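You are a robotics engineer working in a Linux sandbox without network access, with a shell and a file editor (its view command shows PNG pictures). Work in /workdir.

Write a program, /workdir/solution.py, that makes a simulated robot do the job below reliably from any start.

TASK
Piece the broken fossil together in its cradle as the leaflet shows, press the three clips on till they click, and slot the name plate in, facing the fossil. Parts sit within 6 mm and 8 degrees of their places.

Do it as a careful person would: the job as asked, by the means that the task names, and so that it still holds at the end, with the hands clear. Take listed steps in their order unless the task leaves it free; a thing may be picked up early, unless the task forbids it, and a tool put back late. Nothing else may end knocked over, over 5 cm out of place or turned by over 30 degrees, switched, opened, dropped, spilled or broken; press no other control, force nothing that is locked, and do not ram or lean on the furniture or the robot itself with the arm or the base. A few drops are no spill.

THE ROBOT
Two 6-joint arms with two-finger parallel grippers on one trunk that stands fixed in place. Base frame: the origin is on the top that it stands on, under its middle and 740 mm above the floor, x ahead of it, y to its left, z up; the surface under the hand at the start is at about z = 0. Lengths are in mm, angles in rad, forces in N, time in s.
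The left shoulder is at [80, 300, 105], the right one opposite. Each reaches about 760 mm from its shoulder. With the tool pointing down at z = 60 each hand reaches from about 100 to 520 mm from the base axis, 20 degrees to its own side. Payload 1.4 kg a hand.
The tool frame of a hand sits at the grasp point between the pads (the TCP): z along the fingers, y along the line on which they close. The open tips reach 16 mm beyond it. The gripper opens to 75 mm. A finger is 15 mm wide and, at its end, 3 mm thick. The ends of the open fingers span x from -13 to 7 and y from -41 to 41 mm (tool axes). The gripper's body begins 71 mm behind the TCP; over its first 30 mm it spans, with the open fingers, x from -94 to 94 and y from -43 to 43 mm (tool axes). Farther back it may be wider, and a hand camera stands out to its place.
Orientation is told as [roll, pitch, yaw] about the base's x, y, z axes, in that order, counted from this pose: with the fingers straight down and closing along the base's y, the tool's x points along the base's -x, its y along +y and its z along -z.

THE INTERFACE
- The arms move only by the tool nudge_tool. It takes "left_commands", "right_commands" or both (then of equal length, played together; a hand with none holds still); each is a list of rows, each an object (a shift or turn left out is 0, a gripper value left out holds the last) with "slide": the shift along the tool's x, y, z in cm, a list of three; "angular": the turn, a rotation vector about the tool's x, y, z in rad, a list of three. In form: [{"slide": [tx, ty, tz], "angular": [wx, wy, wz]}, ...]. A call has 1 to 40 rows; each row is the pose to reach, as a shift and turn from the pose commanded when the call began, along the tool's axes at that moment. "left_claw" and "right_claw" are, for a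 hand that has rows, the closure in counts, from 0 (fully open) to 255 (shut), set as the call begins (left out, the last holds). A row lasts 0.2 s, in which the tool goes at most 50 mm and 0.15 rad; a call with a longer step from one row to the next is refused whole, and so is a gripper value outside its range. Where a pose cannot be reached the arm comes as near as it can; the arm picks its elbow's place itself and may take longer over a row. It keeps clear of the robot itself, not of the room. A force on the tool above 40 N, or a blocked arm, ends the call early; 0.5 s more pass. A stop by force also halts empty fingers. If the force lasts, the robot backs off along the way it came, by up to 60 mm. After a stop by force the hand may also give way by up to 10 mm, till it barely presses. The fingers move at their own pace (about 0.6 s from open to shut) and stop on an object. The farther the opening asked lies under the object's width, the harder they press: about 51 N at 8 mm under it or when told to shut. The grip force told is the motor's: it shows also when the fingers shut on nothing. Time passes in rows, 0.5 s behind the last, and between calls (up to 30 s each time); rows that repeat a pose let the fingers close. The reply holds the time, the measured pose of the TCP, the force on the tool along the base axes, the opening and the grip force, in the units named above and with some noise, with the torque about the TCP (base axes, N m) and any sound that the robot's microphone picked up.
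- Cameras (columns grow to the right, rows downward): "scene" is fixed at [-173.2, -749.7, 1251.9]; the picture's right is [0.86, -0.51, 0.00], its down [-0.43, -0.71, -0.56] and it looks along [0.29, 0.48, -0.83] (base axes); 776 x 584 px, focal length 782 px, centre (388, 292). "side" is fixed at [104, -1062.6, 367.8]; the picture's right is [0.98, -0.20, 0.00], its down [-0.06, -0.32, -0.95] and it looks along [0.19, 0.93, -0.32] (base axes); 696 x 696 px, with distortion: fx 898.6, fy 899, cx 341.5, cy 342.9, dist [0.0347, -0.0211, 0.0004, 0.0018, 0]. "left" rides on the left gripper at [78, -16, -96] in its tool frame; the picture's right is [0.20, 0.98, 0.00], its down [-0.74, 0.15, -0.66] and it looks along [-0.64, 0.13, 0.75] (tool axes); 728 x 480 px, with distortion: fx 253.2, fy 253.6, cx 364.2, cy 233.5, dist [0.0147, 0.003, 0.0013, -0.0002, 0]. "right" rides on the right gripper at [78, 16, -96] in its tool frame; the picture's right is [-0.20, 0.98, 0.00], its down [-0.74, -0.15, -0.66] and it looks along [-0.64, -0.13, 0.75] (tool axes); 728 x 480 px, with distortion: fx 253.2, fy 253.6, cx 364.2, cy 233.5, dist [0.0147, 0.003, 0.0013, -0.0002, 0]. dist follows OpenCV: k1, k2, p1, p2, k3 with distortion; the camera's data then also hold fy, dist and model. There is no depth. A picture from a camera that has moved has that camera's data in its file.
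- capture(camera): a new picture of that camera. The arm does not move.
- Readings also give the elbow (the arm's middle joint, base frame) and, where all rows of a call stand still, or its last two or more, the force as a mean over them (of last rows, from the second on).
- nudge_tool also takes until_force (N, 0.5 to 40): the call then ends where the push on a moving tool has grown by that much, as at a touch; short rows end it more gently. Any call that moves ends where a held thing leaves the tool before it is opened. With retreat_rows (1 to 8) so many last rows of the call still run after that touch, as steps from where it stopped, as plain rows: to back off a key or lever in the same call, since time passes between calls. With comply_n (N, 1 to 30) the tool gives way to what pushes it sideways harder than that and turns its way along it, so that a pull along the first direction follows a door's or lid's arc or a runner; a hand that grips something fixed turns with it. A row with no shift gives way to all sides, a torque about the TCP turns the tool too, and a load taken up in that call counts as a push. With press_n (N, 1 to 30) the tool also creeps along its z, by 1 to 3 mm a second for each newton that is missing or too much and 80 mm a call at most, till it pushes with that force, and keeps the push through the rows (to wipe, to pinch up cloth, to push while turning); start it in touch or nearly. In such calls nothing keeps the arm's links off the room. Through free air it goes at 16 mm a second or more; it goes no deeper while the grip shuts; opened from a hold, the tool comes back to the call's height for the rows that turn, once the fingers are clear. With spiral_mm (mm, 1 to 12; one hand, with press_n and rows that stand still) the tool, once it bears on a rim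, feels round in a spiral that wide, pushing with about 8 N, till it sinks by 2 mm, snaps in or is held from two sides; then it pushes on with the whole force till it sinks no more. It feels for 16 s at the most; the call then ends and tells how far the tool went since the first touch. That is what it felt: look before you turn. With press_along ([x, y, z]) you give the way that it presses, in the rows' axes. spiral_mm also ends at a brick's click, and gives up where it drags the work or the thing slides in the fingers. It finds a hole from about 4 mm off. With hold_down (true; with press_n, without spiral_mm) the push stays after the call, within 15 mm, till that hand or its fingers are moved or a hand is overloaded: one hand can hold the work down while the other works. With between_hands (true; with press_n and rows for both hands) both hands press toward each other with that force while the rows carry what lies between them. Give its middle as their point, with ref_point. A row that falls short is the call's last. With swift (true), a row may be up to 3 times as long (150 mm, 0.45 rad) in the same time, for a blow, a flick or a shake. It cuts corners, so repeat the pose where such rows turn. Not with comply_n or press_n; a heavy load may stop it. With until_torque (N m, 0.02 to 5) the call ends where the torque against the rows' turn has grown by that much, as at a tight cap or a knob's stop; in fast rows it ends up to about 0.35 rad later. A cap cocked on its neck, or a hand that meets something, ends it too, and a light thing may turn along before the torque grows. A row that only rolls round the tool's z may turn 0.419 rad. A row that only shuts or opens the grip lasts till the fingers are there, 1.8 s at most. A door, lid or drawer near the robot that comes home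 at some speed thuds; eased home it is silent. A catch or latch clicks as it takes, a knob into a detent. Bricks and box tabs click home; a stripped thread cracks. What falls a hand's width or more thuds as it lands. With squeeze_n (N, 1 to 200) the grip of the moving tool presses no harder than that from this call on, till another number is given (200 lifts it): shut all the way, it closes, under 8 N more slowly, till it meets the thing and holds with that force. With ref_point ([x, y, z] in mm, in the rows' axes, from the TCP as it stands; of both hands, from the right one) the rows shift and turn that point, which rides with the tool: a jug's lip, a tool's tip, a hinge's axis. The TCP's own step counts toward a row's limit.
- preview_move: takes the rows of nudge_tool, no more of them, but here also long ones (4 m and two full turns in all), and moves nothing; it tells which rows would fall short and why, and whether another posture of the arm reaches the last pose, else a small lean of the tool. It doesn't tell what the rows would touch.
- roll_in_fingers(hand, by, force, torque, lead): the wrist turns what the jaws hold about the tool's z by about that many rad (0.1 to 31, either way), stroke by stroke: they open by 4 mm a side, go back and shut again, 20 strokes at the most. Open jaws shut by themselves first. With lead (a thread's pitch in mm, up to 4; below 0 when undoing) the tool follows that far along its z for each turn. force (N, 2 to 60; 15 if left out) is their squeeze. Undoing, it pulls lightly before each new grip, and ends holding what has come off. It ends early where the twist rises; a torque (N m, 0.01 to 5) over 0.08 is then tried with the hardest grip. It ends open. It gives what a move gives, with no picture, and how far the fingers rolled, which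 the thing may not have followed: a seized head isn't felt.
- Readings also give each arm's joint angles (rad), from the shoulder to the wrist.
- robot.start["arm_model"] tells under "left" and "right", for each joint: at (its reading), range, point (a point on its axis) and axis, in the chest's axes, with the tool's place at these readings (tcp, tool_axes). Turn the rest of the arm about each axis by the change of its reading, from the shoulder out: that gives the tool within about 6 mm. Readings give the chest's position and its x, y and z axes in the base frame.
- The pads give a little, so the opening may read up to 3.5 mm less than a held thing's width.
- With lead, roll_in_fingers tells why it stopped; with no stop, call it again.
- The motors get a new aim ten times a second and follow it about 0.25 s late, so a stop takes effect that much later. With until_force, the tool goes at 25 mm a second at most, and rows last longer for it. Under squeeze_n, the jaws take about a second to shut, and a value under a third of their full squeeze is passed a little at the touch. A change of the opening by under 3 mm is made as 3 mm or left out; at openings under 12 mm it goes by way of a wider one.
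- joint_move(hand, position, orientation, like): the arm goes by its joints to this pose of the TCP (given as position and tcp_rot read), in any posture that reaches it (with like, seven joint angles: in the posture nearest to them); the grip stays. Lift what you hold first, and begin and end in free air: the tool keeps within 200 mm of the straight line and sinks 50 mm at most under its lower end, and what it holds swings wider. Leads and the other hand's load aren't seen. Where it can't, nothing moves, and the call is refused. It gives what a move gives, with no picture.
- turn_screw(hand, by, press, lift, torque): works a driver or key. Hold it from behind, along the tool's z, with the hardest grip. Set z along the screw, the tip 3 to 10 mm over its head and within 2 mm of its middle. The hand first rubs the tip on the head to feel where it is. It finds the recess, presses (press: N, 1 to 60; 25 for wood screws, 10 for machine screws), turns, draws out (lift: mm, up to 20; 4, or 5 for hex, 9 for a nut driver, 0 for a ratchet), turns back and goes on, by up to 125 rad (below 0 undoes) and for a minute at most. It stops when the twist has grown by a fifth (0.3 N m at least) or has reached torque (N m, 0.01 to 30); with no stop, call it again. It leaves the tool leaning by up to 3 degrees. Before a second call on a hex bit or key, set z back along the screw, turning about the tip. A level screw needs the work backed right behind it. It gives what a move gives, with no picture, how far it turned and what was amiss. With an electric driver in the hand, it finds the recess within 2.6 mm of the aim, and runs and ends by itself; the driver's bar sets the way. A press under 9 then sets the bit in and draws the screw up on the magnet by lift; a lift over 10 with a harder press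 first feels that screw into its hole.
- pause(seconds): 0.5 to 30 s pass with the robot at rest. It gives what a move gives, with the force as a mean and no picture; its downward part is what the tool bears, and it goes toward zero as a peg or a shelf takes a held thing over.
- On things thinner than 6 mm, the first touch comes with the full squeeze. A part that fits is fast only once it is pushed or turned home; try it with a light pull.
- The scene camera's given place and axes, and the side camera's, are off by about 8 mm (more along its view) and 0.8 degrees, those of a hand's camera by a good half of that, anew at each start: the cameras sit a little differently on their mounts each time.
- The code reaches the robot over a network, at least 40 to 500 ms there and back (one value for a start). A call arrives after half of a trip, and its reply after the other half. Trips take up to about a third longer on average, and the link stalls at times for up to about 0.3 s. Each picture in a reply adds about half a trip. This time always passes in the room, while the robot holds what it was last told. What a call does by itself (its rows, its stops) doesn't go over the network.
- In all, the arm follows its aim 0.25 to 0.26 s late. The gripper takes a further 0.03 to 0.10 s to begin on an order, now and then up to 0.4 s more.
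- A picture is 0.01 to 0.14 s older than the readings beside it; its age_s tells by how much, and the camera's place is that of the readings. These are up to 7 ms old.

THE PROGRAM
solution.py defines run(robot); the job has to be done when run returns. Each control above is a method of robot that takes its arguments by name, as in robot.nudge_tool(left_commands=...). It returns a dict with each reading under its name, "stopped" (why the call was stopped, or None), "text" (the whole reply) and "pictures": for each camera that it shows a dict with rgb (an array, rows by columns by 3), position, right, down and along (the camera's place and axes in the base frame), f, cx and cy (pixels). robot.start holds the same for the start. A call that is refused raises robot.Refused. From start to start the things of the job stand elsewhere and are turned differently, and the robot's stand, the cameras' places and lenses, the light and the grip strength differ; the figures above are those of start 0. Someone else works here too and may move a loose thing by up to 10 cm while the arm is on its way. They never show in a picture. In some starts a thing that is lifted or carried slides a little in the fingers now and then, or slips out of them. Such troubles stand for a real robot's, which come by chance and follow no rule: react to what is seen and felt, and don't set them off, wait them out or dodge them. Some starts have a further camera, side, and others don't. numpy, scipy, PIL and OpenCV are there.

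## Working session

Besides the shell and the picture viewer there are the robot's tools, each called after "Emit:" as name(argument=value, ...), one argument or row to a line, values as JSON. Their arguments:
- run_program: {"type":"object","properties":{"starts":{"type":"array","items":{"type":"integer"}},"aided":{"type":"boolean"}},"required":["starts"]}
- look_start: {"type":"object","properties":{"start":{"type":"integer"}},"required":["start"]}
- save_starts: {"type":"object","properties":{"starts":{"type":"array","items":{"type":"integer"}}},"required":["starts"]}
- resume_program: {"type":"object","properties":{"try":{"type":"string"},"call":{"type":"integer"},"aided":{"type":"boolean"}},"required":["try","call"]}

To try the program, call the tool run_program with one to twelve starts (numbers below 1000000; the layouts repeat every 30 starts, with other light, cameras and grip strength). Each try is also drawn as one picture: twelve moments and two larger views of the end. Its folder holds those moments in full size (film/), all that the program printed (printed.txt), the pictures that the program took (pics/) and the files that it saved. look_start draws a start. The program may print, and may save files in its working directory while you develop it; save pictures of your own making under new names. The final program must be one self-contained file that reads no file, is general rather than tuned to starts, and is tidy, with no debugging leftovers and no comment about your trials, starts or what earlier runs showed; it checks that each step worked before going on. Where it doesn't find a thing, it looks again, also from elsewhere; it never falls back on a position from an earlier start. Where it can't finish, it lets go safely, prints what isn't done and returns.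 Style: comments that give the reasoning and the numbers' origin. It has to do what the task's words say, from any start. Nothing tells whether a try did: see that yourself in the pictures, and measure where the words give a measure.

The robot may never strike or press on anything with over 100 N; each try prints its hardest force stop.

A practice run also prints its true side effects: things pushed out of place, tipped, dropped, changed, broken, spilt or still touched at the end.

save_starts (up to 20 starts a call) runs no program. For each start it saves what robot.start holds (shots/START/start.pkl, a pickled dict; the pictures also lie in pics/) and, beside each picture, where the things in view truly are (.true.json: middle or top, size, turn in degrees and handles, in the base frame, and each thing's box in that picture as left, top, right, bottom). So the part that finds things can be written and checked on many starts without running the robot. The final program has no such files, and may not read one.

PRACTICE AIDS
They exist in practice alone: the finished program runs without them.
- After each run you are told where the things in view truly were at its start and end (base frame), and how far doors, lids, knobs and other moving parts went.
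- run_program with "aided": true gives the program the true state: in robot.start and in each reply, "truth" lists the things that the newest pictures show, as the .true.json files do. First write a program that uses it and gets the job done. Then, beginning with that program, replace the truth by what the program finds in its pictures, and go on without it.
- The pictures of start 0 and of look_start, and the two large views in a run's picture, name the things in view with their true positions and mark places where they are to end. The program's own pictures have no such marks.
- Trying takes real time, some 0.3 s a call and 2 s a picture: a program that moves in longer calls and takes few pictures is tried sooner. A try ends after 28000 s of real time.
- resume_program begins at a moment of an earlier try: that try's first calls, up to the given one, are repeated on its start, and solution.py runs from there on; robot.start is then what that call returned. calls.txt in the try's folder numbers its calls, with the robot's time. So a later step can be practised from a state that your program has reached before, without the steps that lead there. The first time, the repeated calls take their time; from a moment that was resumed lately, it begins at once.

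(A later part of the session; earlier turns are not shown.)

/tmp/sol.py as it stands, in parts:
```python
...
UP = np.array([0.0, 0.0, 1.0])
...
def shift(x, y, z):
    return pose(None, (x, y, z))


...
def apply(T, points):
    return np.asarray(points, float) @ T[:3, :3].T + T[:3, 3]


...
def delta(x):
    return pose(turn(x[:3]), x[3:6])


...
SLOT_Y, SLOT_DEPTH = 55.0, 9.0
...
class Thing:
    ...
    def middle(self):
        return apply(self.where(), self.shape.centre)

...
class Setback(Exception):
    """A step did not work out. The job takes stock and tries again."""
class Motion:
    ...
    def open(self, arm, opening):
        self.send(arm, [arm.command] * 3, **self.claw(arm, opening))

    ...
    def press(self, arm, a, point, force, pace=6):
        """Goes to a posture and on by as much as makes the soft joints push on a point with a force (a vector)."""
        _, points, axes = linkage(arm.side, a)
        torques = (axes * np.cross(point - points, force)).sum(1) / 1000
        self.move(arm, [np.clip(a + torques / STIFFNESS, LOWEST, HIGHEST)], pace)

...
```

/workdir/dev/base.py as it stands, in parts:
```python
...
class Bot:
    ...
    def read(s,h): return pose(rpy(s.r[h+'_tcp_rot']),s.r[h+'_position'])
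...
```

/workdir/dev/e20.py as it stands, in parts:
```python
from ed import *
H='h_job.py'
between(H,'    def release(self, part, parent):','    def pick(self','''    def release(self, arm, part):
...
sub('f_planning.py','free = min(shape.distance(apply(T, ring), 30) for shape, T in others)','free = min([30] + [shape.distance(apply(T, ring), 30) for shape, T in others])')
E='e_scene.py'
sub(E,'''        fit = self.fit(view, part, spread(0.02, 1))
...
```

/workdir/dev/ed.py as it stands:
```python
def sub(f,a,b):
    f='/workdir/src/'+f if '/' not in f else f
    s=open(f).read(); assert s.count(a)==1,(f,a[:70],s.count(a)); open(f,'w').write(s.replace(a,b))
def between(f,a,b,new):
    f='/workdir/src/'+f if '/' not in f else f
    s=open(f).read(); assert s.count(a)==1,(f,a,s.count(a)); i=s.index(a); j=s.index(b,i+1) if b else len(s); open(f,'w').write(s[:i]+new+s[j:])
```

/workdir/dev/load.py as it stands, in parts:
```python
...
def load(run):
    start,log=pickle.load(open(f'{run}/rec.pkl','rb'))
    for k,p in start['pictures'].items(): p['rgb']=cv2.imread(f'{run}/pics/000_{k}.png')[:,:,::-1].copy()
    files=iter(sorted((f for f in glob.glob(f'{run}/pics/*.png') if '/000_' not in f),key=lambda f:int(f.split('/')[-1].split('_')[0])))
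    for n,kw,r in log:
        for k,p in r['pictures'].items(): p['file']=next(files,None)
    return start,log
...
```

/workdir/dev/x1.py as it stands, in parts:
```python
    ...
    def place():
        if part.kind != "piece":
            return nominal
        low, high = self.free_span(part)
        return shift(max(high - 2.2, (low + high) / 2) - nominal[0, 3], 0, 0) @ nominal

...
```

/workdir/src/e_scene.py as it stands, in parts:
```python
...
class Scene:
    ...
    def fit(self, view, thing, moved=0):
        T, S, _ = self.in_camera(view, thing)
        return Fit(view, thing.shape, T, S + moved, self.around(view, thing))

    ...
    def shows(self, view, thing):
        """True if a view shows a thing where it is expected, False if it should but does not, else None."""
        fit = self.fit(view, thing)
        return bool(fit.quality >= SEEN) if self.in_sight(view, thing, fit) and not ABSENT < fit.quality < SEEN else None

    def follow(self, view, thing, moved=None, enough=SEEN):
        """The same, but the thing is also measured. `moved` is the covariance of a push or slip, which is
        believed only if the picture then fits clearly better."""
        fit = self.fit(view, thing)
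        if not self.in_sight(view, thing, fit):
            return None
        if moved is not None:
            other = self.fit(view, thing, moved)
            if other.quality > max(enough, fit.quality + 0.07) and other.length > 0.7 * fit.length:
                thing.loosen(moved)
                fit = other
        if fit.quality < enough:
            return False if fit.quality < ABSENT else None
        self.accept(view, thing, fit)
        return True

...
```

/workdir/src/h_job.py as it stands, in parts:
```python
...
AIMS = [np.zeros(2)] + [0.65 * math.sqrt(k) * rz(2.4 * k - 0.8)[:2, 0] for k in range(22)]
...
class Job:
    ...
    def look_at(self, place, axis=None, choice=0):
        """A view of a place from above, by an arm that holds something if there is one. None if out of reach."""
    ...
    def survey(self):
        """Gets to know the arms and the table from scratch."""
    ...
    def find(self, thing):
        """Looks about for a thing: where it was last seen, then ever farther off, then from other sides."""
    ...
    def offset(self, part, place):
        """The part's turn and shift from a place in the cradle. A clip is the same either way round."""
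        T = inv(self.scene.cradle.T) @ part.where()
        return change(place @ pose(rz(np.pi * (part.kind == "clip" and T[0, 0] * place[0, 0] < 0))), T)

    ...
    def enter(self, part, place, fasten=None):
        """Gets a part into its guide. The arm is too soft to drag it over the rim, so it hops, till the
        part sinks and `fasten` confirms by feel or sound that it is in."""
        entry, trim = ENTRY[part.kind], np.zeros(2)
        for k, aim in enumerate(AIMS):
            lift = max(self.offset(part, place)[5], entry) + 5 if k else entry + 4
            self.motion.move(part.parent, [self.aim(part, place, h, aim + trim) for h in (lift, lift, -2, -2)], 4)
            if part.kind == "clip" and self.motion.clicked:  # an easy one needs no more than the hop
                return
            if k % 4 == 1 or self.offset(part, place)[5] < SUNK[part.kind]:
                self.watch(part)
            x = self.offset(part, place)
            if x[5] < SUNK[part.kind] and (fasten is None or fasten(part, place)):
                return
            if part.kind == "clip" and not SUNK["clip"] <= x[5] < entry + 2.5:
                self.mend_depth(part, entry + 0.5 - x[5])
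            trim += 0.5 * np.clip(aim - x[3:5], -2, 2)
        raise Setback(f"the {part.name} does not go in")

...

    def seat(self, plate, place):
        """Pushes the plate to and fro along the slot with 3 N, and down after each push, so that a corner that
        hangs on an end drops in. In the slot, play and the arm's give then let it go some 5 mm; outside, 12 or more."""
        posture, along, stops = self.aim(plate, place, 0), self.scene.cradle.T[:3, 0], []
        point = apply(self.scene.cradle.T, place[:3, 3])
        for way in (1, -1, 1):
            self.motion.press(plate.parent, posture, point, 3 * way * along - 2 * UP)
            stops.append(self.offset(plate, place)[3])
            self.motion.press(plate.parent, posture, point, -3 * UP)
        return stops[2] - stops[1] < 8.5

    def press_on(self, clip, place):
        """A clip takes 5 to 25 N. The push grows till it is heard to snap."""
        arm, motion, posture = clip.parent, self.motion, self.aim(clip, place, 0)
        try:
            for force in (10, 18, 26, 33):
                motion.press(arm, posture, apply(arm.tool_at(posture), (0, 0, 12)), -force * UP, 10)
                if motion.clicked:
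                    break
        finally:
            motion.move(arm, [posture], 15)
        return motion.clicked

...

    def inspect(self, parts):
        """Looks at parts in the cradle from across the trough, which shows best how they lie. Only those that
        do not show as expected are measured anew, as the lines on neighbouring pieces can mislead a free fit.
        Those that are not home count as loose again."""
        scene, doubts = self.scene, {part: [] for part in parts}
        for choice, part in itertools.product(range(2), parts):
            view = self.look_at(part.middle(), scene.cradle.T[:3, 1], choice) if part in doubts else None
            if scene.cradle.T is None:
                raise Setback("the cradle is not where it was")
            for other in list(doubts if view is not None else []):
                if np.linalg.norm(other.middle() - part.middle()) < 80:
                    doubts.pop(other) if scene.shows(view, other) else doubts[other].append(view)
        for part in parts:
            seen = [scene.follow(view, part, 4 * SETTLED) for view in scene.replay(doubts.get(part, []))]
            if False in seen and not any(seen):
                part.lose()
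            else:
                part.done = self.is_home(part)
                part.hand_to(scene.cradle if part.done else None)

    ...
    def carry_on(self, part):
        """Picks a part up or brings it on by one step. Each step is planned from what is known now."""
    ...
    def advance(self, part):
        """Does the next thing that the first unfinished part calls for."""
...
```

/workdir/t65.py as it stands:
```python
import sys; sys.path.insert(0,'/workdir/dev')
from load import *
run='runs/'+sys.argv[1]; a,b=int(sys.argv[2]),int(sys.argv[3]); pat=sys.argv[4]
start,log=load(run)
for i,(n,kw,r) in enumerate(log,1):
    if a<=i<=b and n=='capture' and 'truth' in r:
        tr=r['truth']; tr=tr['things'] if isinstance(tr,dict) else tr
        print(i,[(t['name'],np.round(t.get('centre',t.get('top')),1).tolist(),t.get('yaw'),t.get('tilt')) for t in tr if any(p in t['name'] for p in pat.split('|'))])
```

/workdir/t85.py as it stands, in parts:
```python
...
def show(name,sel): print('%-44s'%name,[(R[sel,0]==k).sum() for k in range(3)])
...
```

View /workdir/v/a.png

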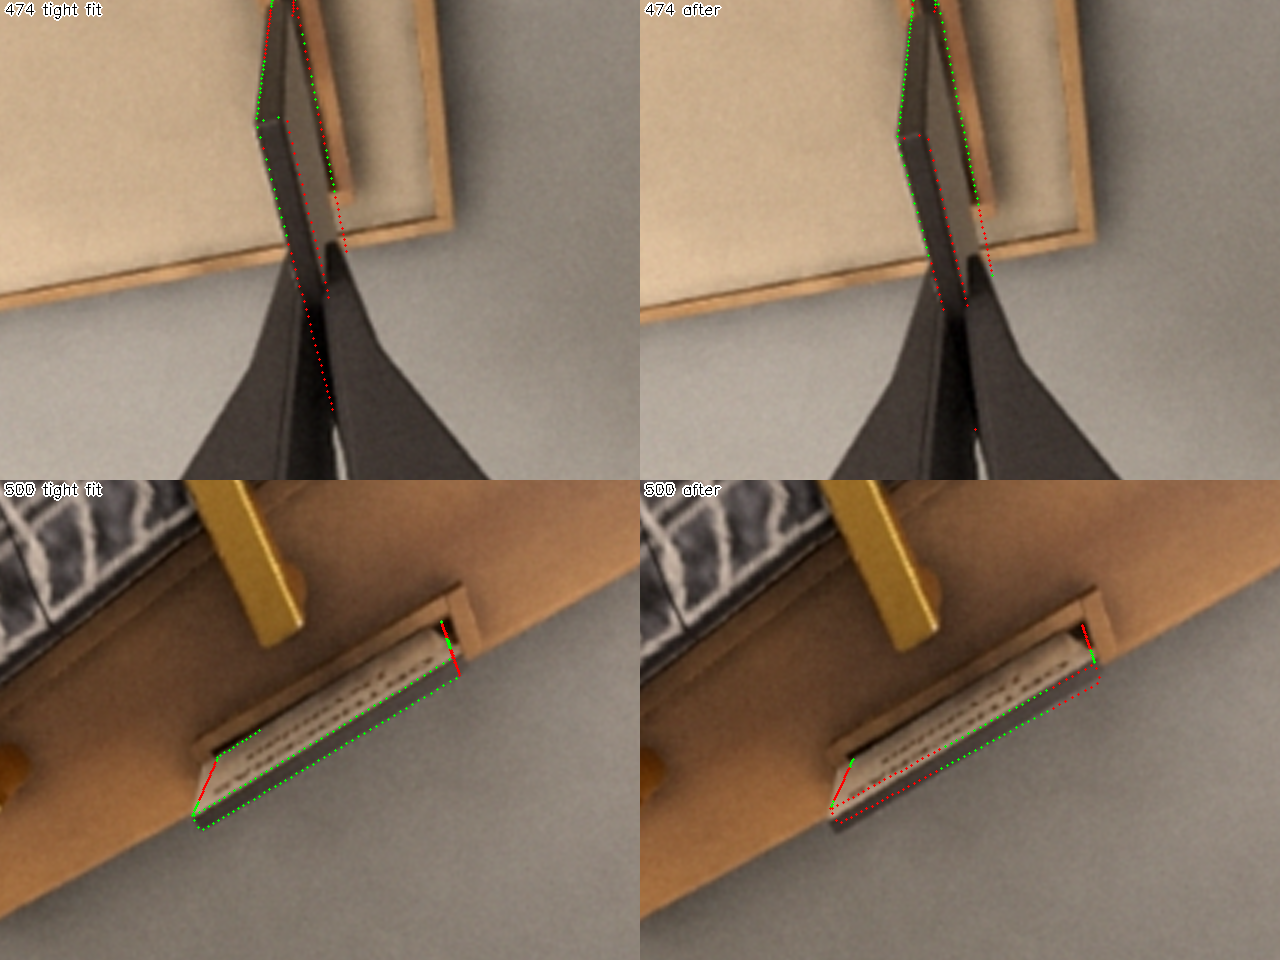

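```bash
cd /workdir && sed -n 85,236p src/f_planning.py
```

```text
    The first 25 mm go along the pads' plane, so that slanting fingers pass the part between them."""
    pivot = apply(T, [0, 0, TIP]) if pivot is None else pivot
    axis = unit(np.cross(pivot - arm_foot(arm.side), UP))
    way = np.r_[-T[:2, 1] * T[2, 1] / max(1 - T[2, 1] ** 2, 0.25) * min(height, 25), height]
    for angle in np.arange(0, lean + 0.008 * max(0, height - 8) + 1e-6, 0.02):
        a = arm.solve(pose(turn(angle * axis), pivot + way) @ shift(*-pivot) @ T, MARGIN)
        if a is not None:
            return a, angle
    return None


class Planner:
    """Which arm can take what and how, and by which way it gets there."""

    def __init__(self, scene):
        self.scene = scene
        self.failures = collections.defaultdict(list)
        self.blocked = []  # places that did not prove free for setting down
        self.daring = 0  # raised only where no other way is left: it narrows the margins that are mere caution

    def shun(self, part, hold, place=None):
        """A hold that did not work out costs more from now on, near a place or anywhere, so that another is tried."""
        self.failures[part, hold.arm, hold.grip.number].append(place)

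    def standing(self, but=None):
        return [t for t in self.scene.found() if t is not but and not isinstance(t.parent, Arm)]

    def carrying_height(self):
        """Hands and loads travel 16 mm above the tallest thing, which at first is the plate in its stand."""
        return 16 + max([55] + [apply(t.where(), t.shape.corners)[:, 2].max() for t in self.standing()])

    def outline(self, arm):
        """The corners of a hand and its load, in the tool's frame."""
        part, corners = self.scene.held(arm), hand_shape(round(arm.opening), arm.side).corners
        return corners if part is None else np.vstack([corners, apply(part.T, part.shape.corners)])

    def lowest(self, arm, T):
        return apply(T, self.outline(arm))[:, 2].min()

    def above(self, arm, T, lean, corners):
        """Like `raised`, by as much as brings the corners (tool's frame) to carrying height. Leaning takes some back."""
        height, tool, level = 0, T, self.carrying_height() + 2
        for _ in range(2):
            height += max(0, level - apply(tool, corners)[:, 2].min())
            posture = raised(arm, T, height, lean)
            if posture is None:
                break
            tool = arm.tool_at(posture[0])
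        return posture

    def far_edge(self, point):
        """The leaflet stands behind all things, so it is at least this far off at a point of the work."""
        under = [t for t in [self.scene.cradle, *self.scene.boards]
                 if t.T is not None and (abs(apply(inv(t.T), point))[:2] < t.shape.high[:2] + 20).all()]
        return 30 + max([point[0] + 20] + [apply(t.T, t.shape.corners)[:, 0].max() for t in under])

    def room(self, arm, a, far):
        """How far a posture keeps from what no picture measures. The leaflet leans back at 54 degrees from
        behind the work (x = far), a wall may stand 150 mm beside the outermost thing, and the scene
        camera's pole rises between the arms. The robot itself stops a hand 50 to 92 mm from its arm's foot,
        and soon after it passes between the foot and the pole."""
        read, points, _ = linkage(arm.side, a)
        corners = hand_shape(40, arm.side).corners
        edge = max([455] + [(apply(t.where(), t.shape.corners)[:, 1] * arm.side).max() + 150 for t in self.standing()])
        x, y, z = np.vstack([apply(arm.tool_at(a), corners), points[2:5]]).T
        radius = np.r_[np.zeros(len(corners)), 45, 60, 60]
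        hand = apply(read, corners)
        foot = np.clip(hand, points[0] * [1, 1, 0], points[0])
        return min((0.81 * (max(far, 425) - x) + 0.59 * z - radius).min(), (edge - y * arm.side - radius).min(),
                   (np.hypot(x - POLE[0], y - POLE[1]) - 70 - radius).min(),
                   hand[abs(hand[:, 1]) < abs(points[0, 1]), 0].min(initial=500) - 25 + 25 * self.daring,
                   np.linalg.norm(hand - foot, axis=1).min() - 92 + 12 * self.daring)

    def route(self, arm, goal, far):
        """The postures to pass on the way to the goal: none if that is safe, else some with the hand drawn in."""
        other = next(a for a in self.scene.arms if a is not arm)
        height, load = self.carrying_height() - 8, self.scene.held(other)
        obstacles = [(hand_shape(round(other.opening), other.side), other.where())]
        obstacles += [(load.shape, load.where())] if load else []

        def free(a):
            T = arm.tool_at(a)
            return min(self.lowest(arm, T) - height, self.room(arm, a, far),
                       *(clearance(hand_shape(round(arm.opening), arm.side), T, *o, 20) - 12 for o in obstacles))

        def drawn_in(a, radius):
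            tucked = joint_angles(arm.side, pose(DOWN, arm_foot(arm.side) + (radius, 0, 45)))
            return np.r_[a[0], tucked[1:5], a[5]]

        start, middle = arm.command, (arm.command + goal) / 2
        routes = [[goal]] + [route for r in (260, 170) for route in (
            [drawn_in(middle, r), goal], [drawn_in(goal, r), goal], [drawn_in(start, r), goal],
            [drawn_in(start, r), drawn_in(goal, r), goal])]
        enough, tried = min(0, free(start) - 2, free(goal) - 2), []
        for route in routes:
            tried.append(min(free(a + (b - a) * s) for a, b in zip([start] + route, route) for s in np.arange(1, 11) / 10))
            if tried[-1] >= enough:
                break
        return routes[np.argmax(tried)]

    def viewpoints(self, place, arms, axis):
        """Postures from which a camera looks down steeply on a place, the best first: from along an axis if given."""
        options, yaws = [], (0, 0.7, -0.7, 1.4, -1.4, 1.9, -1.9)
        for arm, yaw, pitch, back in itertools.product(arms, yaws, (0, 0.3), (35, -15)):
            x, y, _ = place - arm_foot(arm.side)
            T = pose(rz(math.atan2(y, x) + yaw) @ ry(pitch) @ DOWN, place) @ shift(-back, 0, 0)
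            T = shift(*-(130 * T[:3, 2] / -T[2, 2])) @ T
            posture = raised(arm, T, 0, 0.5, place)
            if posture and self.room(arm, posture[0], self.far_edge(place)) > 0:
                if self.lowest(arm, arm.tool_at(posture[0])) > self.carrying_height():
                    askew = 0 if axis is None else abs(T[:3, 1] @ axis)
                    cost = 0.2 * abs(yaw) + pitch + 2 * posture[1] + 0.3 * (back < 0) + 2 * askew ** 2
                    options.append((cost, arm, posture[0]))
        return [option[1:] for option in sorted(options, key=lambda o: o[0])]

    def gaps(self, shape, T, but):
        """The gaps of a placed shape, up to 8 mm: to table, boards and cradle, and to the loose things."""
        gaps = [apply(T, shape.corners)[:, 2].min(), 8]
        for thing in self.standing(but):
            loose = thing in self.scene.parts and not thing.done
            gaps[loose] = min(gaps[loose], clearance(shape, T, thing.shape, thing.where(), 8))
        return gaps

    def effort(self, arm, T, grip, lean):
        """A quick test of the joints alone: the cost of holding a part at T, infinite if it cannot be."""
        tool = T @ grip.G
        high = tool[2, 2] < -0.5 and raised(arm, tool, 8, lean)
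        if not high or not raised(arm, tool, 0, lean):
            return np.inf
        return grip.cost + 25 * high[1] + 6 * max(0, 0.2 - spare_travel(high[0]))

    def hold(self, arm, part, T, grip, lean, plays):
        """The same with all obstacles, for the fingers opened by one of the plays. Gives a Hold or None."""
        failures = [p is None or np.linalg.norm(p - T[:3, 3]) < 35 for p in self.failures[part, arm, grip.number]]
        cost = self.effort(arm, T, grip, lean) + 2 * sum(failures)
        if cost == np.inf:
            return None
        corners = self.outline(arm) if part.parent is arm else hand_shape(round(grip.width), arm.side).corners
        postures = [raised(arm, T @ grip.G, h, lean) for h in (0, 14, 30)] + [self.above(arm, T @ grip.G, lean, corners)]
        if not all(postures) or min(self.room(arm, a, self.far_edge(T[:3, 3])) for a, _ in postures) < 0:
            return None
        options = []
        for k, play in enumerate(plays):
            opening = min(grip.width + play, 75)
            shape = hand_shape(round(opening), arm.side)
            fixed, loose = np.min([self.gaps(shape, arm.tool_at(a), part) for a, _ in postures[:3]], 0)
            if fixed > -1.2 * (self.daring + (part.parent is arm)) and loose > 0.5:
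                options.append(Hold(arm, grip, cost + 0.5 * k + 3 / loose, opening))
                if loose > 5:
                    break
        return min(options, key=lambda h: h.cost, default=None)
```

```bash
cd /workdir && cat > t89.py <<'EOF'
"""In-hand corrections of the plate beside its true tilt."""
import pickle,glob,re,sys,numpy as np
for d in sorted(sum((glob.glob('runs/%s_*'%r) for r in sys.argv[1:]),[])):
    try: L=open(d+'/trace.txt').read().split('\n')
    except: continue
    k=next((i for i,l in enumerate(L) if 'INSTALL name plate' in l),None)
    if k is None: continue
    L=L[k:];hops=[int(l.split()[0]) for l in L if ' hop ' in l]
    if not hops: continue
    st,rec=pickle.load(open(d+'/rec.pkl','rb'))
    tilt=lambda c:[t['tilt'] for t in rec[c-1][2].get('truth',[]) if t['name']=='name plate']
    last=max(c for c in range(1,hops[0]) if rec[c-1][0]=='capture')
    rows=[]
    for l in L:
        m=re.match(r'\s*(\d+)\s+see name pla (\w+) (.*?) L(\d+) .*inhand \[(.*?)\]\[(.*?)\]',l)
        if m and int(m.group(1))<hops[0]:
            q=list(map(float,m.group(3).split()));r=m.group(5).split();t=m.group(6).split()
            rows.append('%s%s ry %s x %s z %s t%s'%('*' if q[1]>q[0]+.065 else ' ',m.group(3),r[1],t[0],t[2],tilt(int(m.group(1)))))
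    if any(r[0]=='*' for r in rows) or (tilt(last) or [0])[0]>1: print(d[5:],' | '.join(rows),'-> final',tilt(last),'hops',len(hops))
EOF
python t89.py 015 016 017 018 021 023 024 025
```

```text
015_start24  0.47 0.44 ry 0.2 x -0.1 z 0.0 t[2] |  0.62 0.66 ry -0.7 x 0.2 z -0.0 t[1] | *0.33 0.61 ry 3.5 x -0.9 z -5.2 t[1] |  0.61 0.61 ry -0.1 x -0.3 z 0.2 t[4] -> final [4] hops 1
016_start11  0.83 0.84 ry 0.4 x -0.4 z -0.1 t[0] |  0.68 0.69 ry 0.3 x -0.3 z -0.1 t[1] |  0.44 0.33 ry 0.0 x -0.0 z 0.0 t[1] | *0.35 0.55 ry 3.1 x -2.4 z -1.8 t[0] -> final [0] hops 53
016_start16  0.73 0.77 ry 0.3 x -0.1 z 0.0 t[0] |  0.59 0.65 ry 0.2 x -0.2 z 0.1 t[1] |  0.59 0.60 ry -0.4 x 0.4 z -0.3 t[1] | *0.41 0.69 ry 3.4 x 0.3 z -5.1 t[1] -> final [1] hops 8
016_start24  0.41 0.43 ry 1.5 x -0.6 z 0.0 t[3] | *0.46 0.60 ry -2.3 x -0.2 z 1.5 t[3] | *0.37 0.50 ry 2.5 x 1.3 z -7.1 t[1] |  0.64 0.66 ry 0.3 x -1.6 z 1.5 t[3] -> final [3] hops 23
016_start27  0.49 0.49 ry -0.0 x -0.3 z 0.2 t[3] |  0.69 0.70 ry 0.3 x -0.8 z -0.2 t[1] | *0.47 0.71 ry 5.0 x -4.3 z -1.4 t[1] | *0.59 0.72 ry 1.5 x -1.7 z -0.6 t[7] -> final [7] hops 12
016_start7  0.43 0.47 ry -0.3 x 0.2 z 0.0 t[1] |  0.49 0.55 ry -1.7 x 0.5 z -0.2 t[2] | *0.40 0.54 ry 3.7 x -2.8 z -2.7 t[1] |  0.55 0.56 ry 0.3 x -0.2 z -0.7 t[4] -> final [4] hops 8
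016_start8  0.58 0.58 ry 1.3 x -0.8 z -0.4 t[2] | *0.32 0.46 ry 1.4 x 2.6 z -7.4 t[4] |  0.61 0.60 ry 0.5 x -1.4 z 1.8 t[6] |  0.58 0.61 ry 1.4 x -1.8 z 0.9 t[7] -> final [7] hops 12
017_start27  0.60 0.61 ry 0.6 x -0.5 z 0.1 t[3] | *0.52 0.72 ry -1.8 x -0.4 z -2.0 t[3] -> final [1] hops 9
017_start8  0.62 0.59 ry 2.3 x -2.5 z -0.3 t[2] |  0.36 0.37 ry -0.1 x -0.1 z -0.0 t[4] -> final [4] hops 3
021_start68  0.67 0.71 ry 0.4 x -1.4 z -0.1 t[3] |  0.65 0.68 ry 0.2 x -0.4 z -0.1 t[2] -> final [2] hops 2
021_start79 *0.57 0.66 ry 1.7 x -1.0 z -5.1 t[2] |  0.68 0.70 ry 0.3 x 0.4 z -0.9 t[2] -> final [2] hops 1
021_start84  0.67 0.69 ry 1.4 x -1.1 z 0.0 t[2] | *0.49 0.71 ry -2.8 x 1.6 z -3.8 t[3] -> final [1] hops 1
023_start24  0.51 0.49 ry -0.5 x 0.2 z -0.0 t[2] | *0.37 0.52 ry -4.6 x 0.6 z -2.5 t[5] -> final [1] hops 7
023_start66  0.83 0.81 ry 0.2 x -0.4 z 0.2 t[0] | *0.57 0.85 ry 3.1 x -1.4 z -4.3 t[3] -> final [0] hops 3
024_start100 *0.42 0.64 ry -1.5 x -2.8 z -4.5 t[3] |  0.56 0.56 ry -0.6 x 0.9 z -0.9 t[2] -> final [2] hops 15
024_start90 *0.69 0.87 ry 3.3 x -1.6 z -3.5 t[3] |  0.86 0.86 ry -0.1 x -0.0 z -0.1 t[0] -> final [0] hops 1
024_start97 *0.65 0.77 ry 2.0 x -5.6 z 0.1 t[4] | *0.70 0.78 ry 0.1 x 0.3 z -1.8 t[4] -> final [5] hops 25
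024_start98  0.83 0.82 ry 0.2 x 0.4 z -0.2 t[1] |  0.80 0.81 ry 0.1 x 0.1 z -0.1 t[4] |  0.83 0.86 ry -0.1 x 0.1 z -0.0 t[5] -> final [2] hops 115
025_start100 *0.56 0.64 ry 4.4 x -3.9 z -1.4 t[1] |  0.51 0.52 ry -0.2 x 0.1 z 0.1 t[4] -> final [5] hops 3
025_start97  0.61 0.66 ry 0.8 x -1.5 z -0.5 t[1] |  0.83 0.84 ry 0.3 x -0.4 z -0.3 t[2] -> final [2] hops 22
```

```bash
cd /workdir && n=$(grep -n "INSTALL name plate" runs/025_start97/trace.txt | cut -d: -f1); tail -n +$n runs/025_start97/trace.txt | grep -v "END\|see cradle" | cut -c1-130; python t65.py 025_start97 410 546 'name plate' | cut -c1-200
```

```text
408 ==== INSTALL name plate t=757
408   HOME name plate False [-0.5 -0.1 9.8][340.5 29.9 -17.1]
408 STEP ('home', 'right', '1.4', '[0.00 0.00 -1.00]', '[0.0 0.0 43.0]', '[439 -129 26]', 'tilt 0', 'daring', 0)
408 PICK name plate
411     see board True 0.91 0.91 L917 [0.1 0.0 -0.2][-0.4 0.5 0.5] 
411     see name pla True 0.63 L293 [-0.1 0.1 0.0][0.3 -0.6 0.0] 
412     settle miss [0.7 -0.5 0.5] [-1 3 -7 3 3 1]
413     see board True 0.93 0.93 L995 [-0.0 -0.0 -0.0][0.2 -0.9 -0.5] 
413     see name pla True 0.50 L417 [0.2 -0.1 0.1][-0.2 0.5 -0.0] 
414     settle miss [0.7 0.5 -0.3] [2 1 -0 -1 -2 -4]
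415   grasp off [0.0 -0.1 0.1][0.4 0.8 0.3] width 3.2 of 3.8
417     see name pla True 0.61 0.66 L223 [1.0 0.8 -0.2][-1.5 0.2 -0.5] inhand [1.0 0.8 -0.2][-1.5 0.2 -0.5]
417 STEP ('home', 'right', '1.0', '[0.01 -0.02 -1.00]', '[0.6 0.6 43.2]', '[439 -129 26]', 'tilt 0', 'daring', 0)
417 INSERT name plate
419     see name pla True 0.83 0.84 L218 [0.1 0.3 -0.1][-0.4 -0.1 -0.3] inhand [0.1 0.3 -0.1][-0.4 -0.1 -0.3]
419   OFFSET [-0.3 -0.1 0.5][0.6 -0.2 47.3]
421     settle miss [0.0 -0.2 0.2] [0 3 -5 5 -3 1]
422   OFFSET [-0.0 -0.2 0.1][0.6 0.6 21.3]
423     settle miss [-0.3 0.3 0.8] [2 -1 -1 3 -1 -3]
424   OFFSET [0.0 -0.0 -0.1][-0.3 0.1 13.7]
425     hop [0.5 0.1 -0.1][-0.2 0.2 7.2] F [1.9 -0.1 4.7]
426     hop [0.5 0.3 -0.1][-0.6 0.5 7.2] F [1.0 0.2 4.2]
427   OFFSET [0.5 0.2 -0.0][-0.4 0.2 7.4]
428     hop [0.5 0.2 -0.0][-0.4 0.9 7.6] F [1.8 0.2 4.9]
429     hop [0.6 0.2 -0.1][-0.6 -0.5 7.5] F [0.5 0.6 3.7]
430     hop [0.6 0.2 -0.2][0.5 0.1 7.8] F [1.8 0.9 4.9]
431     hop [0.3 0.2 -0.1][-0.7 0.6 7.4] F [2.0 0.6 5.8]
432   OFFSET [0.3 0.1 -0.0][-0.7 0.5 7.5]
433     hop [0.9 0.4 -0.1][-0.4 -0.4 7.5] F [0.9 0.9 4.9]
434     hop [0.7 0.3 -0.0][0.9 0.8 7.6] F [1.7 0.3 4.3]
435     hop [0.6 0.3 0.0][-0.6 -0.5 7.4] F [1.6 1.3 5.0]
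436     hop [0.7 0.4 -0.2][0.5 -0.3 7.4] F [0.8 0.8 3.8]
437   OFFSET [0.7 0.5 -0.1][0.2 -0.6 7.4]
438     hop [0.6 0.5 -0.0][-0.3 1.1 7.4] F [-0.5 0.0 3.6]
439     hop [0.7 0.5 0.1][-0.7 -0.9 7.4] F [1.3 0.2 5.0]
440     hop [0.3 0.3 -0.1][1.3 0.3 7.4] F [2.8 0.3 5.7]
441     hop [0.4 0.3 0.1][-1.5 0.5 7.4] F [2.4 0.3 4.6]
442   OFFSET [0.4 0.3 0.0][-0.8 1.0 7.6]
443     hop [0.7 0.7 -0.0][0.0 -1.9 8.5] F [1.7 0.8 5.0]
444     hop [0.5 0.7 -0.0][-0.6 1.4 7.7] F [-0.1 0.7 4.4]
445     hop [0.6 0.7 0.0][-1.9 -1.4 8.2] F [1.5 -0.3 4.3]
446     hop [0.3 0.7 -0.0][1.6 -0.9 8.4] F [2.0 -0.3 5.1]
447   OFFSET [0.3 0.7 -0.0][0.8 -1.5 8.3]
448     hop [0.5 0.9 0.1][-1.3 2.3 8.2] F [1.0 0.5 4.3]
449     hop [0.2 1.0 0.0][0.4 -3.0 8.1] F [0.5 0.5 4.4]
450     hop [0.2 1.0 -0.1][0.6 1.7 7.7] F [1.8 0.4 5.3]
451     hop [-0.2 0.7 0.0][-2.6 -0.9 0.8] F [0.1 -0.1 0.8]
452   OFFSET [-0.2 0.7 -0.0][-1.6 -0.1 1.0]
453     press [-0.3 -3.0 -2.0] miss [-0.2 -2.6 -0.5] [0.3 0.1 0.2] F [-0.4 1.5 2.2] spare 0.09
454     press [-0.0 -0.0 -3.0] miss [0.1 0.3 -0.5] [0.2 0.4 0.0] F [-1.1 -0.4 1.7] spare 0.09
455     press [0.3 3.0 -2.0] miss [0.3 3.2 -0.0] [0.1 1.0 -0.1] F [1.2 -1.8 1.8] spare 0.09
456     press [-0.0 -0.0 -3.0] miss [0.4 0.5 -0.5] [0.1 0.6 0.1] F [-1.0 -0.6 1.0] spare 0.09
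457     press [-0.3 -3.0 -2.0] miss [0.1 -2.4 -0.5] [0.2 -0.1 0.3] F [1.9 2.1 2.5] spare 0.09
458     press [-0.0 -0.0 -3.0] miss [0.6 -0.1 -0.2] [0.0 0.2 0.1] F [0.7 -0.2 2.6] spare 0.09
458   SEAT True
458   ENTERED plate 22
461 ==== INSPECT 1
464     shows name pla True 0.97 L254 [0.0 0.0 0.1][0.3 0.1 0.3]
464   HOME name plate True [0.0 0.0 0.0][-0.0 -0.0 0.0]
465 PRINT The fossil is mounted.
465 CPU 88.034186663
411 [('name plate', [432.0, -476.0, 32.0], -87.0, 0)]
413 [('name plate', [432.0, -476.0, 32.0], -87.0, 0)]
417 [('name plate', [433.0, -476.0, 97.0], -87.0, 1)]
419 [('name plate', [440.0, -136.0, 97.0], -96.0, 2)]
422 [('name plate', [440.0, -136.0, 71.0], -96.0, 2)]
424 [('name plate', [440.0, -135.0, 63.0], -96.0, 2)]
427 [('name plate', [440.0, -135.0, 58.0], -96.0, 1)]
432 [('name plate', [440.0, -135.0, 57.0], -96.0, 1)]
437 [('name plate', [439.0, -135.0, 58.0], -96.0, 1)]
442 [('name plate', [441.0, -135.0, 57.0], -96.0, 1)]
447 [('name plate', [438.0, -136.0, 58.0], -96.0, 1)]
452 [('name plate', [440.0, -134.0, 51.0], -96.0, 2)]
464 [('name plate', [440.0, -134.0, 49.0], -96.0, 0)]
```

```bash
cd /workdir && cat > dev/e21.py <<'EOF'
from ed import *
H='h_job.py'
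between(H,'    def seat(self, plate, place):','    def press_on(self','''    def seat(self, plate, place):
        """Slides the plate to and fro along the slot with 3 N and presses it down after each slide, so that a
        corner that hangs on an end drops in. Play and the arm's give then let it go 8 mm; outside, twice as far."""
        arm, along, stops = plate.parent, self.scene.cradle.T[:3, 0], []
        point = apply(self.scene.cradle.T, place[:3, 3])
        for way in (1, -1, 1):
            self.motion.press(arm, self.aim(plate, place, self.offset(plate, place)[5]), point, 3 * way * along)
            stops.append(self.offset(plate, place)[3])
            self.motion.press(arm, self.aim(plate, place, 0, (stops[-1], 0)), point, -3 * UP)
        return stops[2] - stops[1] < 11

''')
sub(H,'''        for k, aim in enumerate(AIMS):
''','''        # The held plate shows edge on, so its place along the slot is the least certain.
        for k, aim in enumerate(AIMS * np.array((1.6, 0.8) if part.kind == "plate" else 1)):
''')
between(H,'    def inspect(self, parts):','        for part in parts:\n            seen','''    def inspect(self, parts):
        """Looks at pieces in the cradle from across the trough, which shows best how they lie. Only those that
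        do not show as expected are measured anew, as the lines on neighbouring pieces can mislead a free fit.
        The plate is measured aslant from both sides: from above, a corner that hangs on an end does not show.
        Parts that are not home count as loose again."""
        scene, doubts = self.scene, {part: [] for part in parts}
        for choice, part in itertools.product(range(2), parts):
            cradle, view = scene.cradle.T, None
            if part is scene.plate:
                view = self.look_at(apply(cradle, (0, SLOT_Y + (-95, 95)[choice], 10)), cradle[:3, 0])
            elif part in doubts:
                view = self.look_at(part.middle(), cradle[:3, 1], choice)
            if scene.cradle.T is None:
                raise Setback("the cradle is not where it was")
            for other in list(doubts if view is not None else []):
                if np.linalg.norm(other.middle() - part.middle()) < 80:
                    doubts.pop(other) if other.kind == "piece" and scene.shows(view, other) else doubts[other].append(view)
''')
sub('e_scene.py','''            if other.quality > max(enough, fit.quality + 0.07) and other.length > 0.7 * fit.length:''','''            clearly = 0.14 if thing is self.plate and thing.parent is view.arm else 0.07  # edge on, it fits any edge
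            if other.quality > max(enough, fit.quality + clearly) and other.length > 0.7 * fit.length:''')
EOF
cd dev && python e21.py && cd .. && cat > dev/platetest.py <<'EOF'


def _plate_test():
    rng = np.random.default_rng(5)
    state = {}
    push_in, see_held, seat, watch = Job.push_in, Job.see_held, Job.seat, Job.watch
    def new_push(self, part, place):
        if state.get('inject') is not None:
            e = state.pop('inject'); state['blind'] = True
            part.T = part.T @ shift(0, 0, 35) @ delta(e) @ shift(0, 0, -35)
        try:
            return push_in(self, part, place)
        finally:
            state['blind'] = False
    Job.push_in = new_push
    Job.see_held = lambda self, v, p: True if state.get('blind') else see_held(self, v, p)
    Job.seat = lambda self, p, pl: True if state.pop('noseat', False) else seat(self, p, pl)
    def work(self):
        self.survey()
        plate = self.scene.plate
        self.places = {plate: self.places[plate]}; self.checked = True
        seed = int(abs(self.scene.cradle.T[0, 3]) * 1000); rng = np.random.default_rng(seed)
        for cycle in range(5):
            s = rng.choice([-1, 1])
            if cycle in (1, 3):
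                state['inject'] = np.r_[0, s * rng.uniform(0.09, 0.12), 0, 0, 0, -2]; state['noseat'] = True
            elif cycle:
                state['inject'] = np.r_[0, s * rng.uniform(0.02, 0.08), 0, rng.uniform(-2, 2), 0, rng.uniform(-3, 3)]
            print('CYCLE', cycle, np.round(state.get('inject', np.zeros(6)), 2).tolist(), 'noseat' * bool(state.get('noseat')))
            for step in range(14):
                try:
                    was = plate.parent is self.scene.cradle
                    self.advance(plate); self.setbacks = 0
                    if was:
                        r = next(r for n, k, r in self.motion.robot.log[::-1] if n == 'capture')
                        print('VERDICT', plate.done, [(t['centre'][2], t['tilt']) for t in r['truth'] if t['name'] == 'name plate'])
                except Setback as e:
                    print('setback', e); self.setbacks += 1
                if plate.done: break
            if cycle < 4:
                plate.done = False
                for _ in range(3):
                    if not isinstance(plate.parent, Arm):
                        try:
                            if plate.T is None: self.find(plate)
                            self.carry_on(plate)
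                        except Setback as e: print('setback', e)
    Job.work = work
_plate_test()
EOF
python dev/build.py dev/trace.py dev/platetest.py dev/rec.py
```

```text
2429 lines
```

Emit:
run_program(
  starts=[100,97,76,98],
  aided=true,
)

```text
start 100: the program ran to its end; ended at 401 s after 252 calls; force stops 0; side effects: none; picture: runs/026_start100/film.png
truly, at the start (base frame, mm): fossil cradle middle [286.0, -215.0, 18.0], turned -4.0 degrees; fossil piece middle [403.0, 204.0, 20.0], turned 5.0 degrees; fossil piece middle [223.0, -447.0, 20.0], turned -95.0 degrees; fossil piece middle [341.0, 236.0, 20.0], turned 12.0 degrees; fossil piece middle [235.0, 77.0, 20.0], turned 15.0 degrees; fossil piece middle [404.0, -371.0, 20.0], turned -69.0 degrees; fossil piece middle [226.0, 199.0, 20.0], turned -154.0 degrees; fossil piece middle [324.0, 75.0, 21.0], turned -2.0 degrees; fossil piece middle [305.0, -368.0, 20.0], turned 118.0 degrees; fossil piece middle [340.0, 169.0, 20.0], turned 140.0 degrees; name plate middle [423.0, -477.0, 32.0], turned -87.0 degrees; bridge clip middle [232.0, -527.0, 21.0], turned 7.0 degrees; bridge clip middle [291.0, -479.0, 25.0], turned -177.0 degrees; bridge clip middle [351.0, -519.0, 15.0], turned 93.0 degrees; clip board middle [326.0, -432.0, 9.0], turned -87.0 degrees; shard board middle [336.0, 158.0, 6.0], turned -86.0 degrees
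truly, at the end (base frame, mm): fossil cradle middle [286.0, -215.0, 18.0], turned -4.0 degrees; fossil piece middle [403.0, 204.0, 20.0], turned 5.0 degrees; fossil piece middle [223.0, -447.0, 20.0], turned -95.0 degrees; fossil piece middle [341.0, 236.0, 20.0], turned 12.0 degrees; fossil piece middle [235.0, 77.0, 20.0], turned 15.0 degrees; fossil piece middle [404.0, -371.0, 20.0], turned -69.0 degrees; fossil piece middle [226.0, 199.0, 20.0], turned -154.0 degrees; fossil piece middle [324.0, 75.0, 21.0], turned -2.0 degrees; fossil piece middle [305.0, -368.0, 20.0], turned 118.0 degrees; fossil piece middle [340.0, 169.0, 20.0], turned 140.0 degrees; name plate middle [290.0, -160.0, 49.0], turned -4.0 degrees; bridge clip middle [233.0, -527.0, 21.0], turned 8.0 degrees; bridge clip middle [291.0, -479.0, 25.0], turned -177.0 degrees; bridge clip middle [351.0, -519.0, 15.0], turned 94.0 degrees; clip board middle [325.0, -432.0, 9.0], turned -87.0 degrees; shard board middle [336.0, 158.0, 6.0], turned -86.0 degrees
34 CYCLE 0 [0.0, 0.0, 0.0, 0.0, 0.0, 0.0] 
65 VERDICT True [(49.0, 0)]
73 CYCLE 1 [0.0, 0.11, 0.0, 0.0, 0.0, -2.0] noseat
88 VERDICT False [(53.0, 8)]
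121 VERDICT True [(49.0, 0)]
129 CYCLE 2 [0.0, -0.03, 0.0, -0.52, 0.0, -1.26] 
152 VERDICT True [(49.0, 0)]
160 CYCLE 3 [0.0, -0.1, 0.0, 0.0, 0.0, -2.0] noseat
176 VERDICT False [(54.0, 8)]
210 VERDICT True [(49.0, 0)]
218 CYCLE 4 [0.0, -0.08, 0.0, 0.66, 0.0, -0.5] 
251 VERDICT True [(49.0, 0)]
252 The fossil is mounted.

start 97: the program ran to its end; ended at 433 s after 242 calls; force stops 0; side effects: none; picture: runs/026_start97/film.png
truly, at the start (base frame, mm): fossil cradle middle [385.0, -128.0, 18.0], turned -96.0 degrees; fossil piece middle [275.0, 252.0, 20.0], turned -94.0 degrees; fossil piece middle [234.0, -357.0, 20.0], turned 60.0 degrees; fossil piece middle [437.0, 246.0, 20.0], turned 0.0 degrees; fossil piece middle [258.0, 117.0, 20.0], turned 20.0 degrees; fossil piece middle [412.0, -371.0, 20.0], turned -69.0 degrees; fossil piece middle [222.0, 270.0, 20.0], turned -178.0 degrees; fossil piece middle [411.0, 133.0, 20.0], turned 73.0 degrees; fossil piece middle [330.0, -375.0, 20.0], turned -63.0 degrees; fossil piece middle [343.0, 220.0, 20.0], turned -20.0 degrees; name plate middle [432.0, -476.0, 32.0], turned -87.0 degrees; bridge clip middle [230.0, -515.0, 21.0], turned -55.0 degrees; bridge clip middle [354.0, -434.0, 15.0], turned 86.0 degrees; bridge clip middle [391.0, -520.0, 21.0], turned -159.0 degrees; shard board middle [321.0, 188.0, 6.0], turned -98.0 degrees; clip board middle [335.0, -432.0, 9.0], turned -87.0 degrees
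truly, at the end (base frame, mm): fossil cradle middle [385.0, -128.0, 18.0], turned -96.0 degrees; fossil piece middle [275.0, 252.0, 20.0], turned -94.0 degrees; fossil piece middle [234.0, -357.0, 20.0], turned 60.0 degrees; fossil piece middle [437.0, 246.0, 20.0], turned 0.0 degrees; fossil piece middle [258.0, 117.0, 20.0], turned 20.0 degrees; fossil piece middle [412.0, -371.0, 20.0], turned -69.0 degrees; fossil piece middle [222.0, 270.0, 20.0], turned -178.0 degrees; fossil piece middle [411.0, 133.0, 20.0], turned 73.0 degrees; fossil piece middle [330.0, -375.0, 20.0], turned -63.0 degrees; fossil piece middle [343.0, 220.0, 20.0], turned -20.0 degrees; name plate middle [440.0, -135.0, 49.0], turned -97.0 degrees; bridge clip middle [231.0, -516.0, 21.0], turned -55.0 degrees; bridge clip middle [354.0, -434.0, 15.0], turned 87.0 degrees; bridge clip middle [392.0, -519.0, 21.0], turned -158.0 degrees; clip board middle [335.0, -432.0, 9.0], turned -87.0 degrees; shard board middle [321.0, 188.0, 6.0], turned -98.0 degrees
34 CYCLE 0 [0.0, 0.0, 0.0, 0.0, 0.0, 0.0] 
76 VERDICT True [(49.0, 0)]
84 CYCLE 1 [0.0, -0.1, 0.0, 0.0, 0.0, -2.0] noseat
100 VERDICT False [(54.0, 8)]
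129 VERDICT True [(49.0, 0)]
137 CYCLE 2 [0.0, -0.05, 0.0, 0.57, 0.0, -1.87] 
158 VERDICT True [(49.0, 0)]
166 CYCLE 3 [0.0, 0.09, 0.0, 0.0, 0.0, -2.0] noseat
183 VERDICT False [(54.0, 8)]
212 VERDICT True [(49.0, 0)]
220 CYCLE 4 [0.0, -0.07, 0.0, -1.72, 0.0, -2.53] 
241 VERDICT True [(49.0, 1)]
242 The fossil is mounted.

start 76: the program ran to its end; ended at 665 s after 355 calls; force stops 0; side effects: none; picture: runs/026_start76/film.png
truly, at the start (base frame, mm): fossil cradle middle [301.0, 19.0, 18.0], turned 13.0 degrees; fossil piece middle [328.0, 207.0, 20.0], turned -79.0 degrees; fossil piece middle [263.0, -264.0, 20.0], turned 125.0 degrees; fossil piece middle [281.0, 269.0, 20.0], turned 114.0 degrees; fossil piece middle [263.0, 196.0, 20.0], turned 172.0 degrees; fossil piece middle [410.0, -301.0, 20.0], turned -77.0 degrees; fossil piece middle [234.0, 336.0, 20.0], turned -98.0 degrees; fossil piece middle [415.0, 180.0, 20.0], turned 87.0 degrees; fossil piece middle [326.0, -312.0, 20.0], turned -54.0 degrees; fossil piece middle [343.0, 280.0, 20.0], turned 41.0 degrees; name plate middle [415.0, -408.0, 32.0], turned -95.0 degrees; bridge clip middle [192.0, -400.0, 21.0], turned -158.0 degrees; bridge clip middle [284.0, -393.0, 25.0], turned 175.0 degrees; bridge clip middle [365.0, -400.0, 15.0], turned 20.0 degrees; shard board middle [328.0, 260.0, 6.0], turned -91.0 degrees; clip board middle [325.0, -350.0, 9.0], turned -95.0 degrees
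truly, at the end (base frame, mm): fossil cradle middle [301.0, 19.0, 18.0], turned 13.0 degrees; fossil piece middle [328.0, 207.0, 20.0], turned -79.0 degrees; fossil piece middle [263.0, -264.0, 20.0], turned 125.0 degrees; fossil piece middle [281.0, 269.0, 20.0], turned 114.0 degrees; fossil piece middle [263.0, 196.0, 20.0], turned 172.0 degrees; fossil piece middle [410.0, -301.0, 20.0], turned -77.0 degrees; fossil piece middle [234.0, 336.0, 20.0], turned -98.0 degrees; fossil piece middle [415.0, 180.0, 20.0], turned 87.0 degrees; fossil piece middle [326.0, -312.0, 20.0], turned -54.0 degrees; fossil piece middle [343.0, 280.0, 20.0], turned 41.0 degrees; name plate middle [289.0, 73.0, 49.0], turned 13.0 degrees; bridge clip middle [192.0, -399.0, 21.0], turned -159.0 degrees; bridge clip middle [284.0, -393.0, 25.0], turned 175.0 degrees; bridge clip middle [364.0, -400.0, 15.0], turned 21.0 degrees; clip board middle [324.0, -350.0, 9.0], turned -95.0 degrees; shard board middle [328.0, 260.0, 6.0], turned -91.0 degrees
34 CYCLE 0 [0.0, 0.0, 0.0, 0.0, 0.0, 0.0] 
66 VERDICT True [(49.0, 0)]
74 CYCLE 1 [0.0, 0.11, 0.0, 0.0, 0.0, -2.0] noseat
92 VERDICT False [(54.0, 8)]
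126 VERDICT True [(49.0, 0)]
134 CYCLE 2 [0.0, 0.03, 0.0, 0.78, 0.0, -2.41] 
160 VERDICT True [(49.0, 0)]
168 CYCLE 3 [0.0, 0.1, 0.0, 0.0, 0.0, -2.0] noseat
188 VERDICT False [(54.0, 8)]
224 VERDICT True [(49.0, 0)]
232 CYCLE 4 [0.0, -0.06, 0.0, 0.77, 0.0, 0.59] 
268 setback the name plate does not go in
304 setback the name plate does not go in
354 VERDICT True [(49.0, 0)]
355 The fossil is mounted.

start 98: the program ran to its end; ended at 422 s after 237 calls; force stops 0; side effects: none; picture: runs/026_start98/film.png
truly, at the start (base frame, mm): fossil cradle middle [238.0, -143.0, 18.0], turned 167.0 degrees; fossil piece middle [135.0, 130.0, 16.0], turned -114.0 degrees; fossil piece middle [202.0, -382.0, 20.0], turned -105.0 degrees; fossil piece middle [329.0, 197.0, 20.0], turned -114.0 degrees; fossil piece middle [198.0, 112.0, 20.0], turned -98.0 degrees; fossil piece middle [354.0, -346.0, 20.0], turned 35.0 degrees; fossil piece middle [135.0, 242.0, 11.0], turned 12.0 degrees; fossil piece middle [324.0, 89.0, 20.0], turned 64.0 degrees; fossil piece middle [283.0, -374.0, 20.0], turned -61.0 degrees; fossil piece middle [211.0, 222.0, 20.0], turned 161.0 degrees; name plate middle [387.0, -473.0, 32.0], turned -85.0 degrees; bridge clip middle [210.0, -447.0, 15.0], turned -94.0 degrees; bridge clip middle [285.0, -553.0, 21.0], turned -13.0 degrees; bridge clip middle [311.0, -444.0, 15.0], turned -119.0 degrees; clip board middle [288.0, -430.0, 9.0], turned -85.0 degrees; shard board middle [280.0, 165.0, 6.0], turned -90.0 degrees
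truly, at the end (base frame, mm): fossil cradle middle [238.0, -143.0, 18.0], turned 167.0 degrees; fossil piece middle [135.0, 130.0, 16.0], turned -114.0 degrees; fossil piece middle [202.0, -382.0, 20.0], turned -105.0 degrees; fossil piece middle [329.0, 197.0, 20.0], turned -114.0 degrees; fossil piece middle [198.0, 112.0, 20.0], turned -98.0 degrees; fossil piece middle [354.0, -346.0, 20.0], turned 35.0 degrees; fossil piece middle [135.0, 242.0, 11.0], turned 12.0 degrees; fossil piece middle [324.0, 89.0, 20.0], turned 64.0 degrees; fossil piece middle [283.0, -374.0, 20.0], turned -61.0 degrees; fossil piece middle [211.0, 222.0, 20.0], turned 161.0 degrees; name plate middle [225.0, -196.0, 49.0], turned 167.0 degrees; bridge clip middle [210.0, -447.0, 15.0], turned -96.0 degrees; bridge clip middle [285.0, -553.0, 21.0], turned -14.0 degrees; bridge clip middle [311.0, -444.0, 15.0], turned -122.0 degrees; clip board middle [288.0, -430.0, 9.0], turned -85.0 degrees; shard board middle [280.0, 165.0, 6.0], turned -90.0 degrees
34 CYCLE 0 [0.0, 0.0, 0.0, 0.0, 0.0, 0.0] 
65 VERDICT True [(49.0, 1)]
73 CYCLE 1 [0.0, -0.11, 0.0, 0.0, 0.0, -2.0] noseat
88 VERDICT False [(54.0, 8)]
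117 VERDICT True [(49.0, 0)]
125 CYCLE 2 [0.0, -0.04, 0.0, -0.14, 0.0, -1.2] 
146 VERDICT True [(49.0, 0)]
154 CYCLE 3 [0.0, 0.1, 0.0, 0.0, 0.0, -2.0] noseat
169 VERDICT False [(54.0, 8)]
202 VERDICT True [(49.0, 0)]
210 CYCLE 4 [0.0, -0.02, 0.0, 1.09, 0.0, 1.31] 
236 VERDICT True [(49.0, 0)]
237 The fossil is mounted.
```

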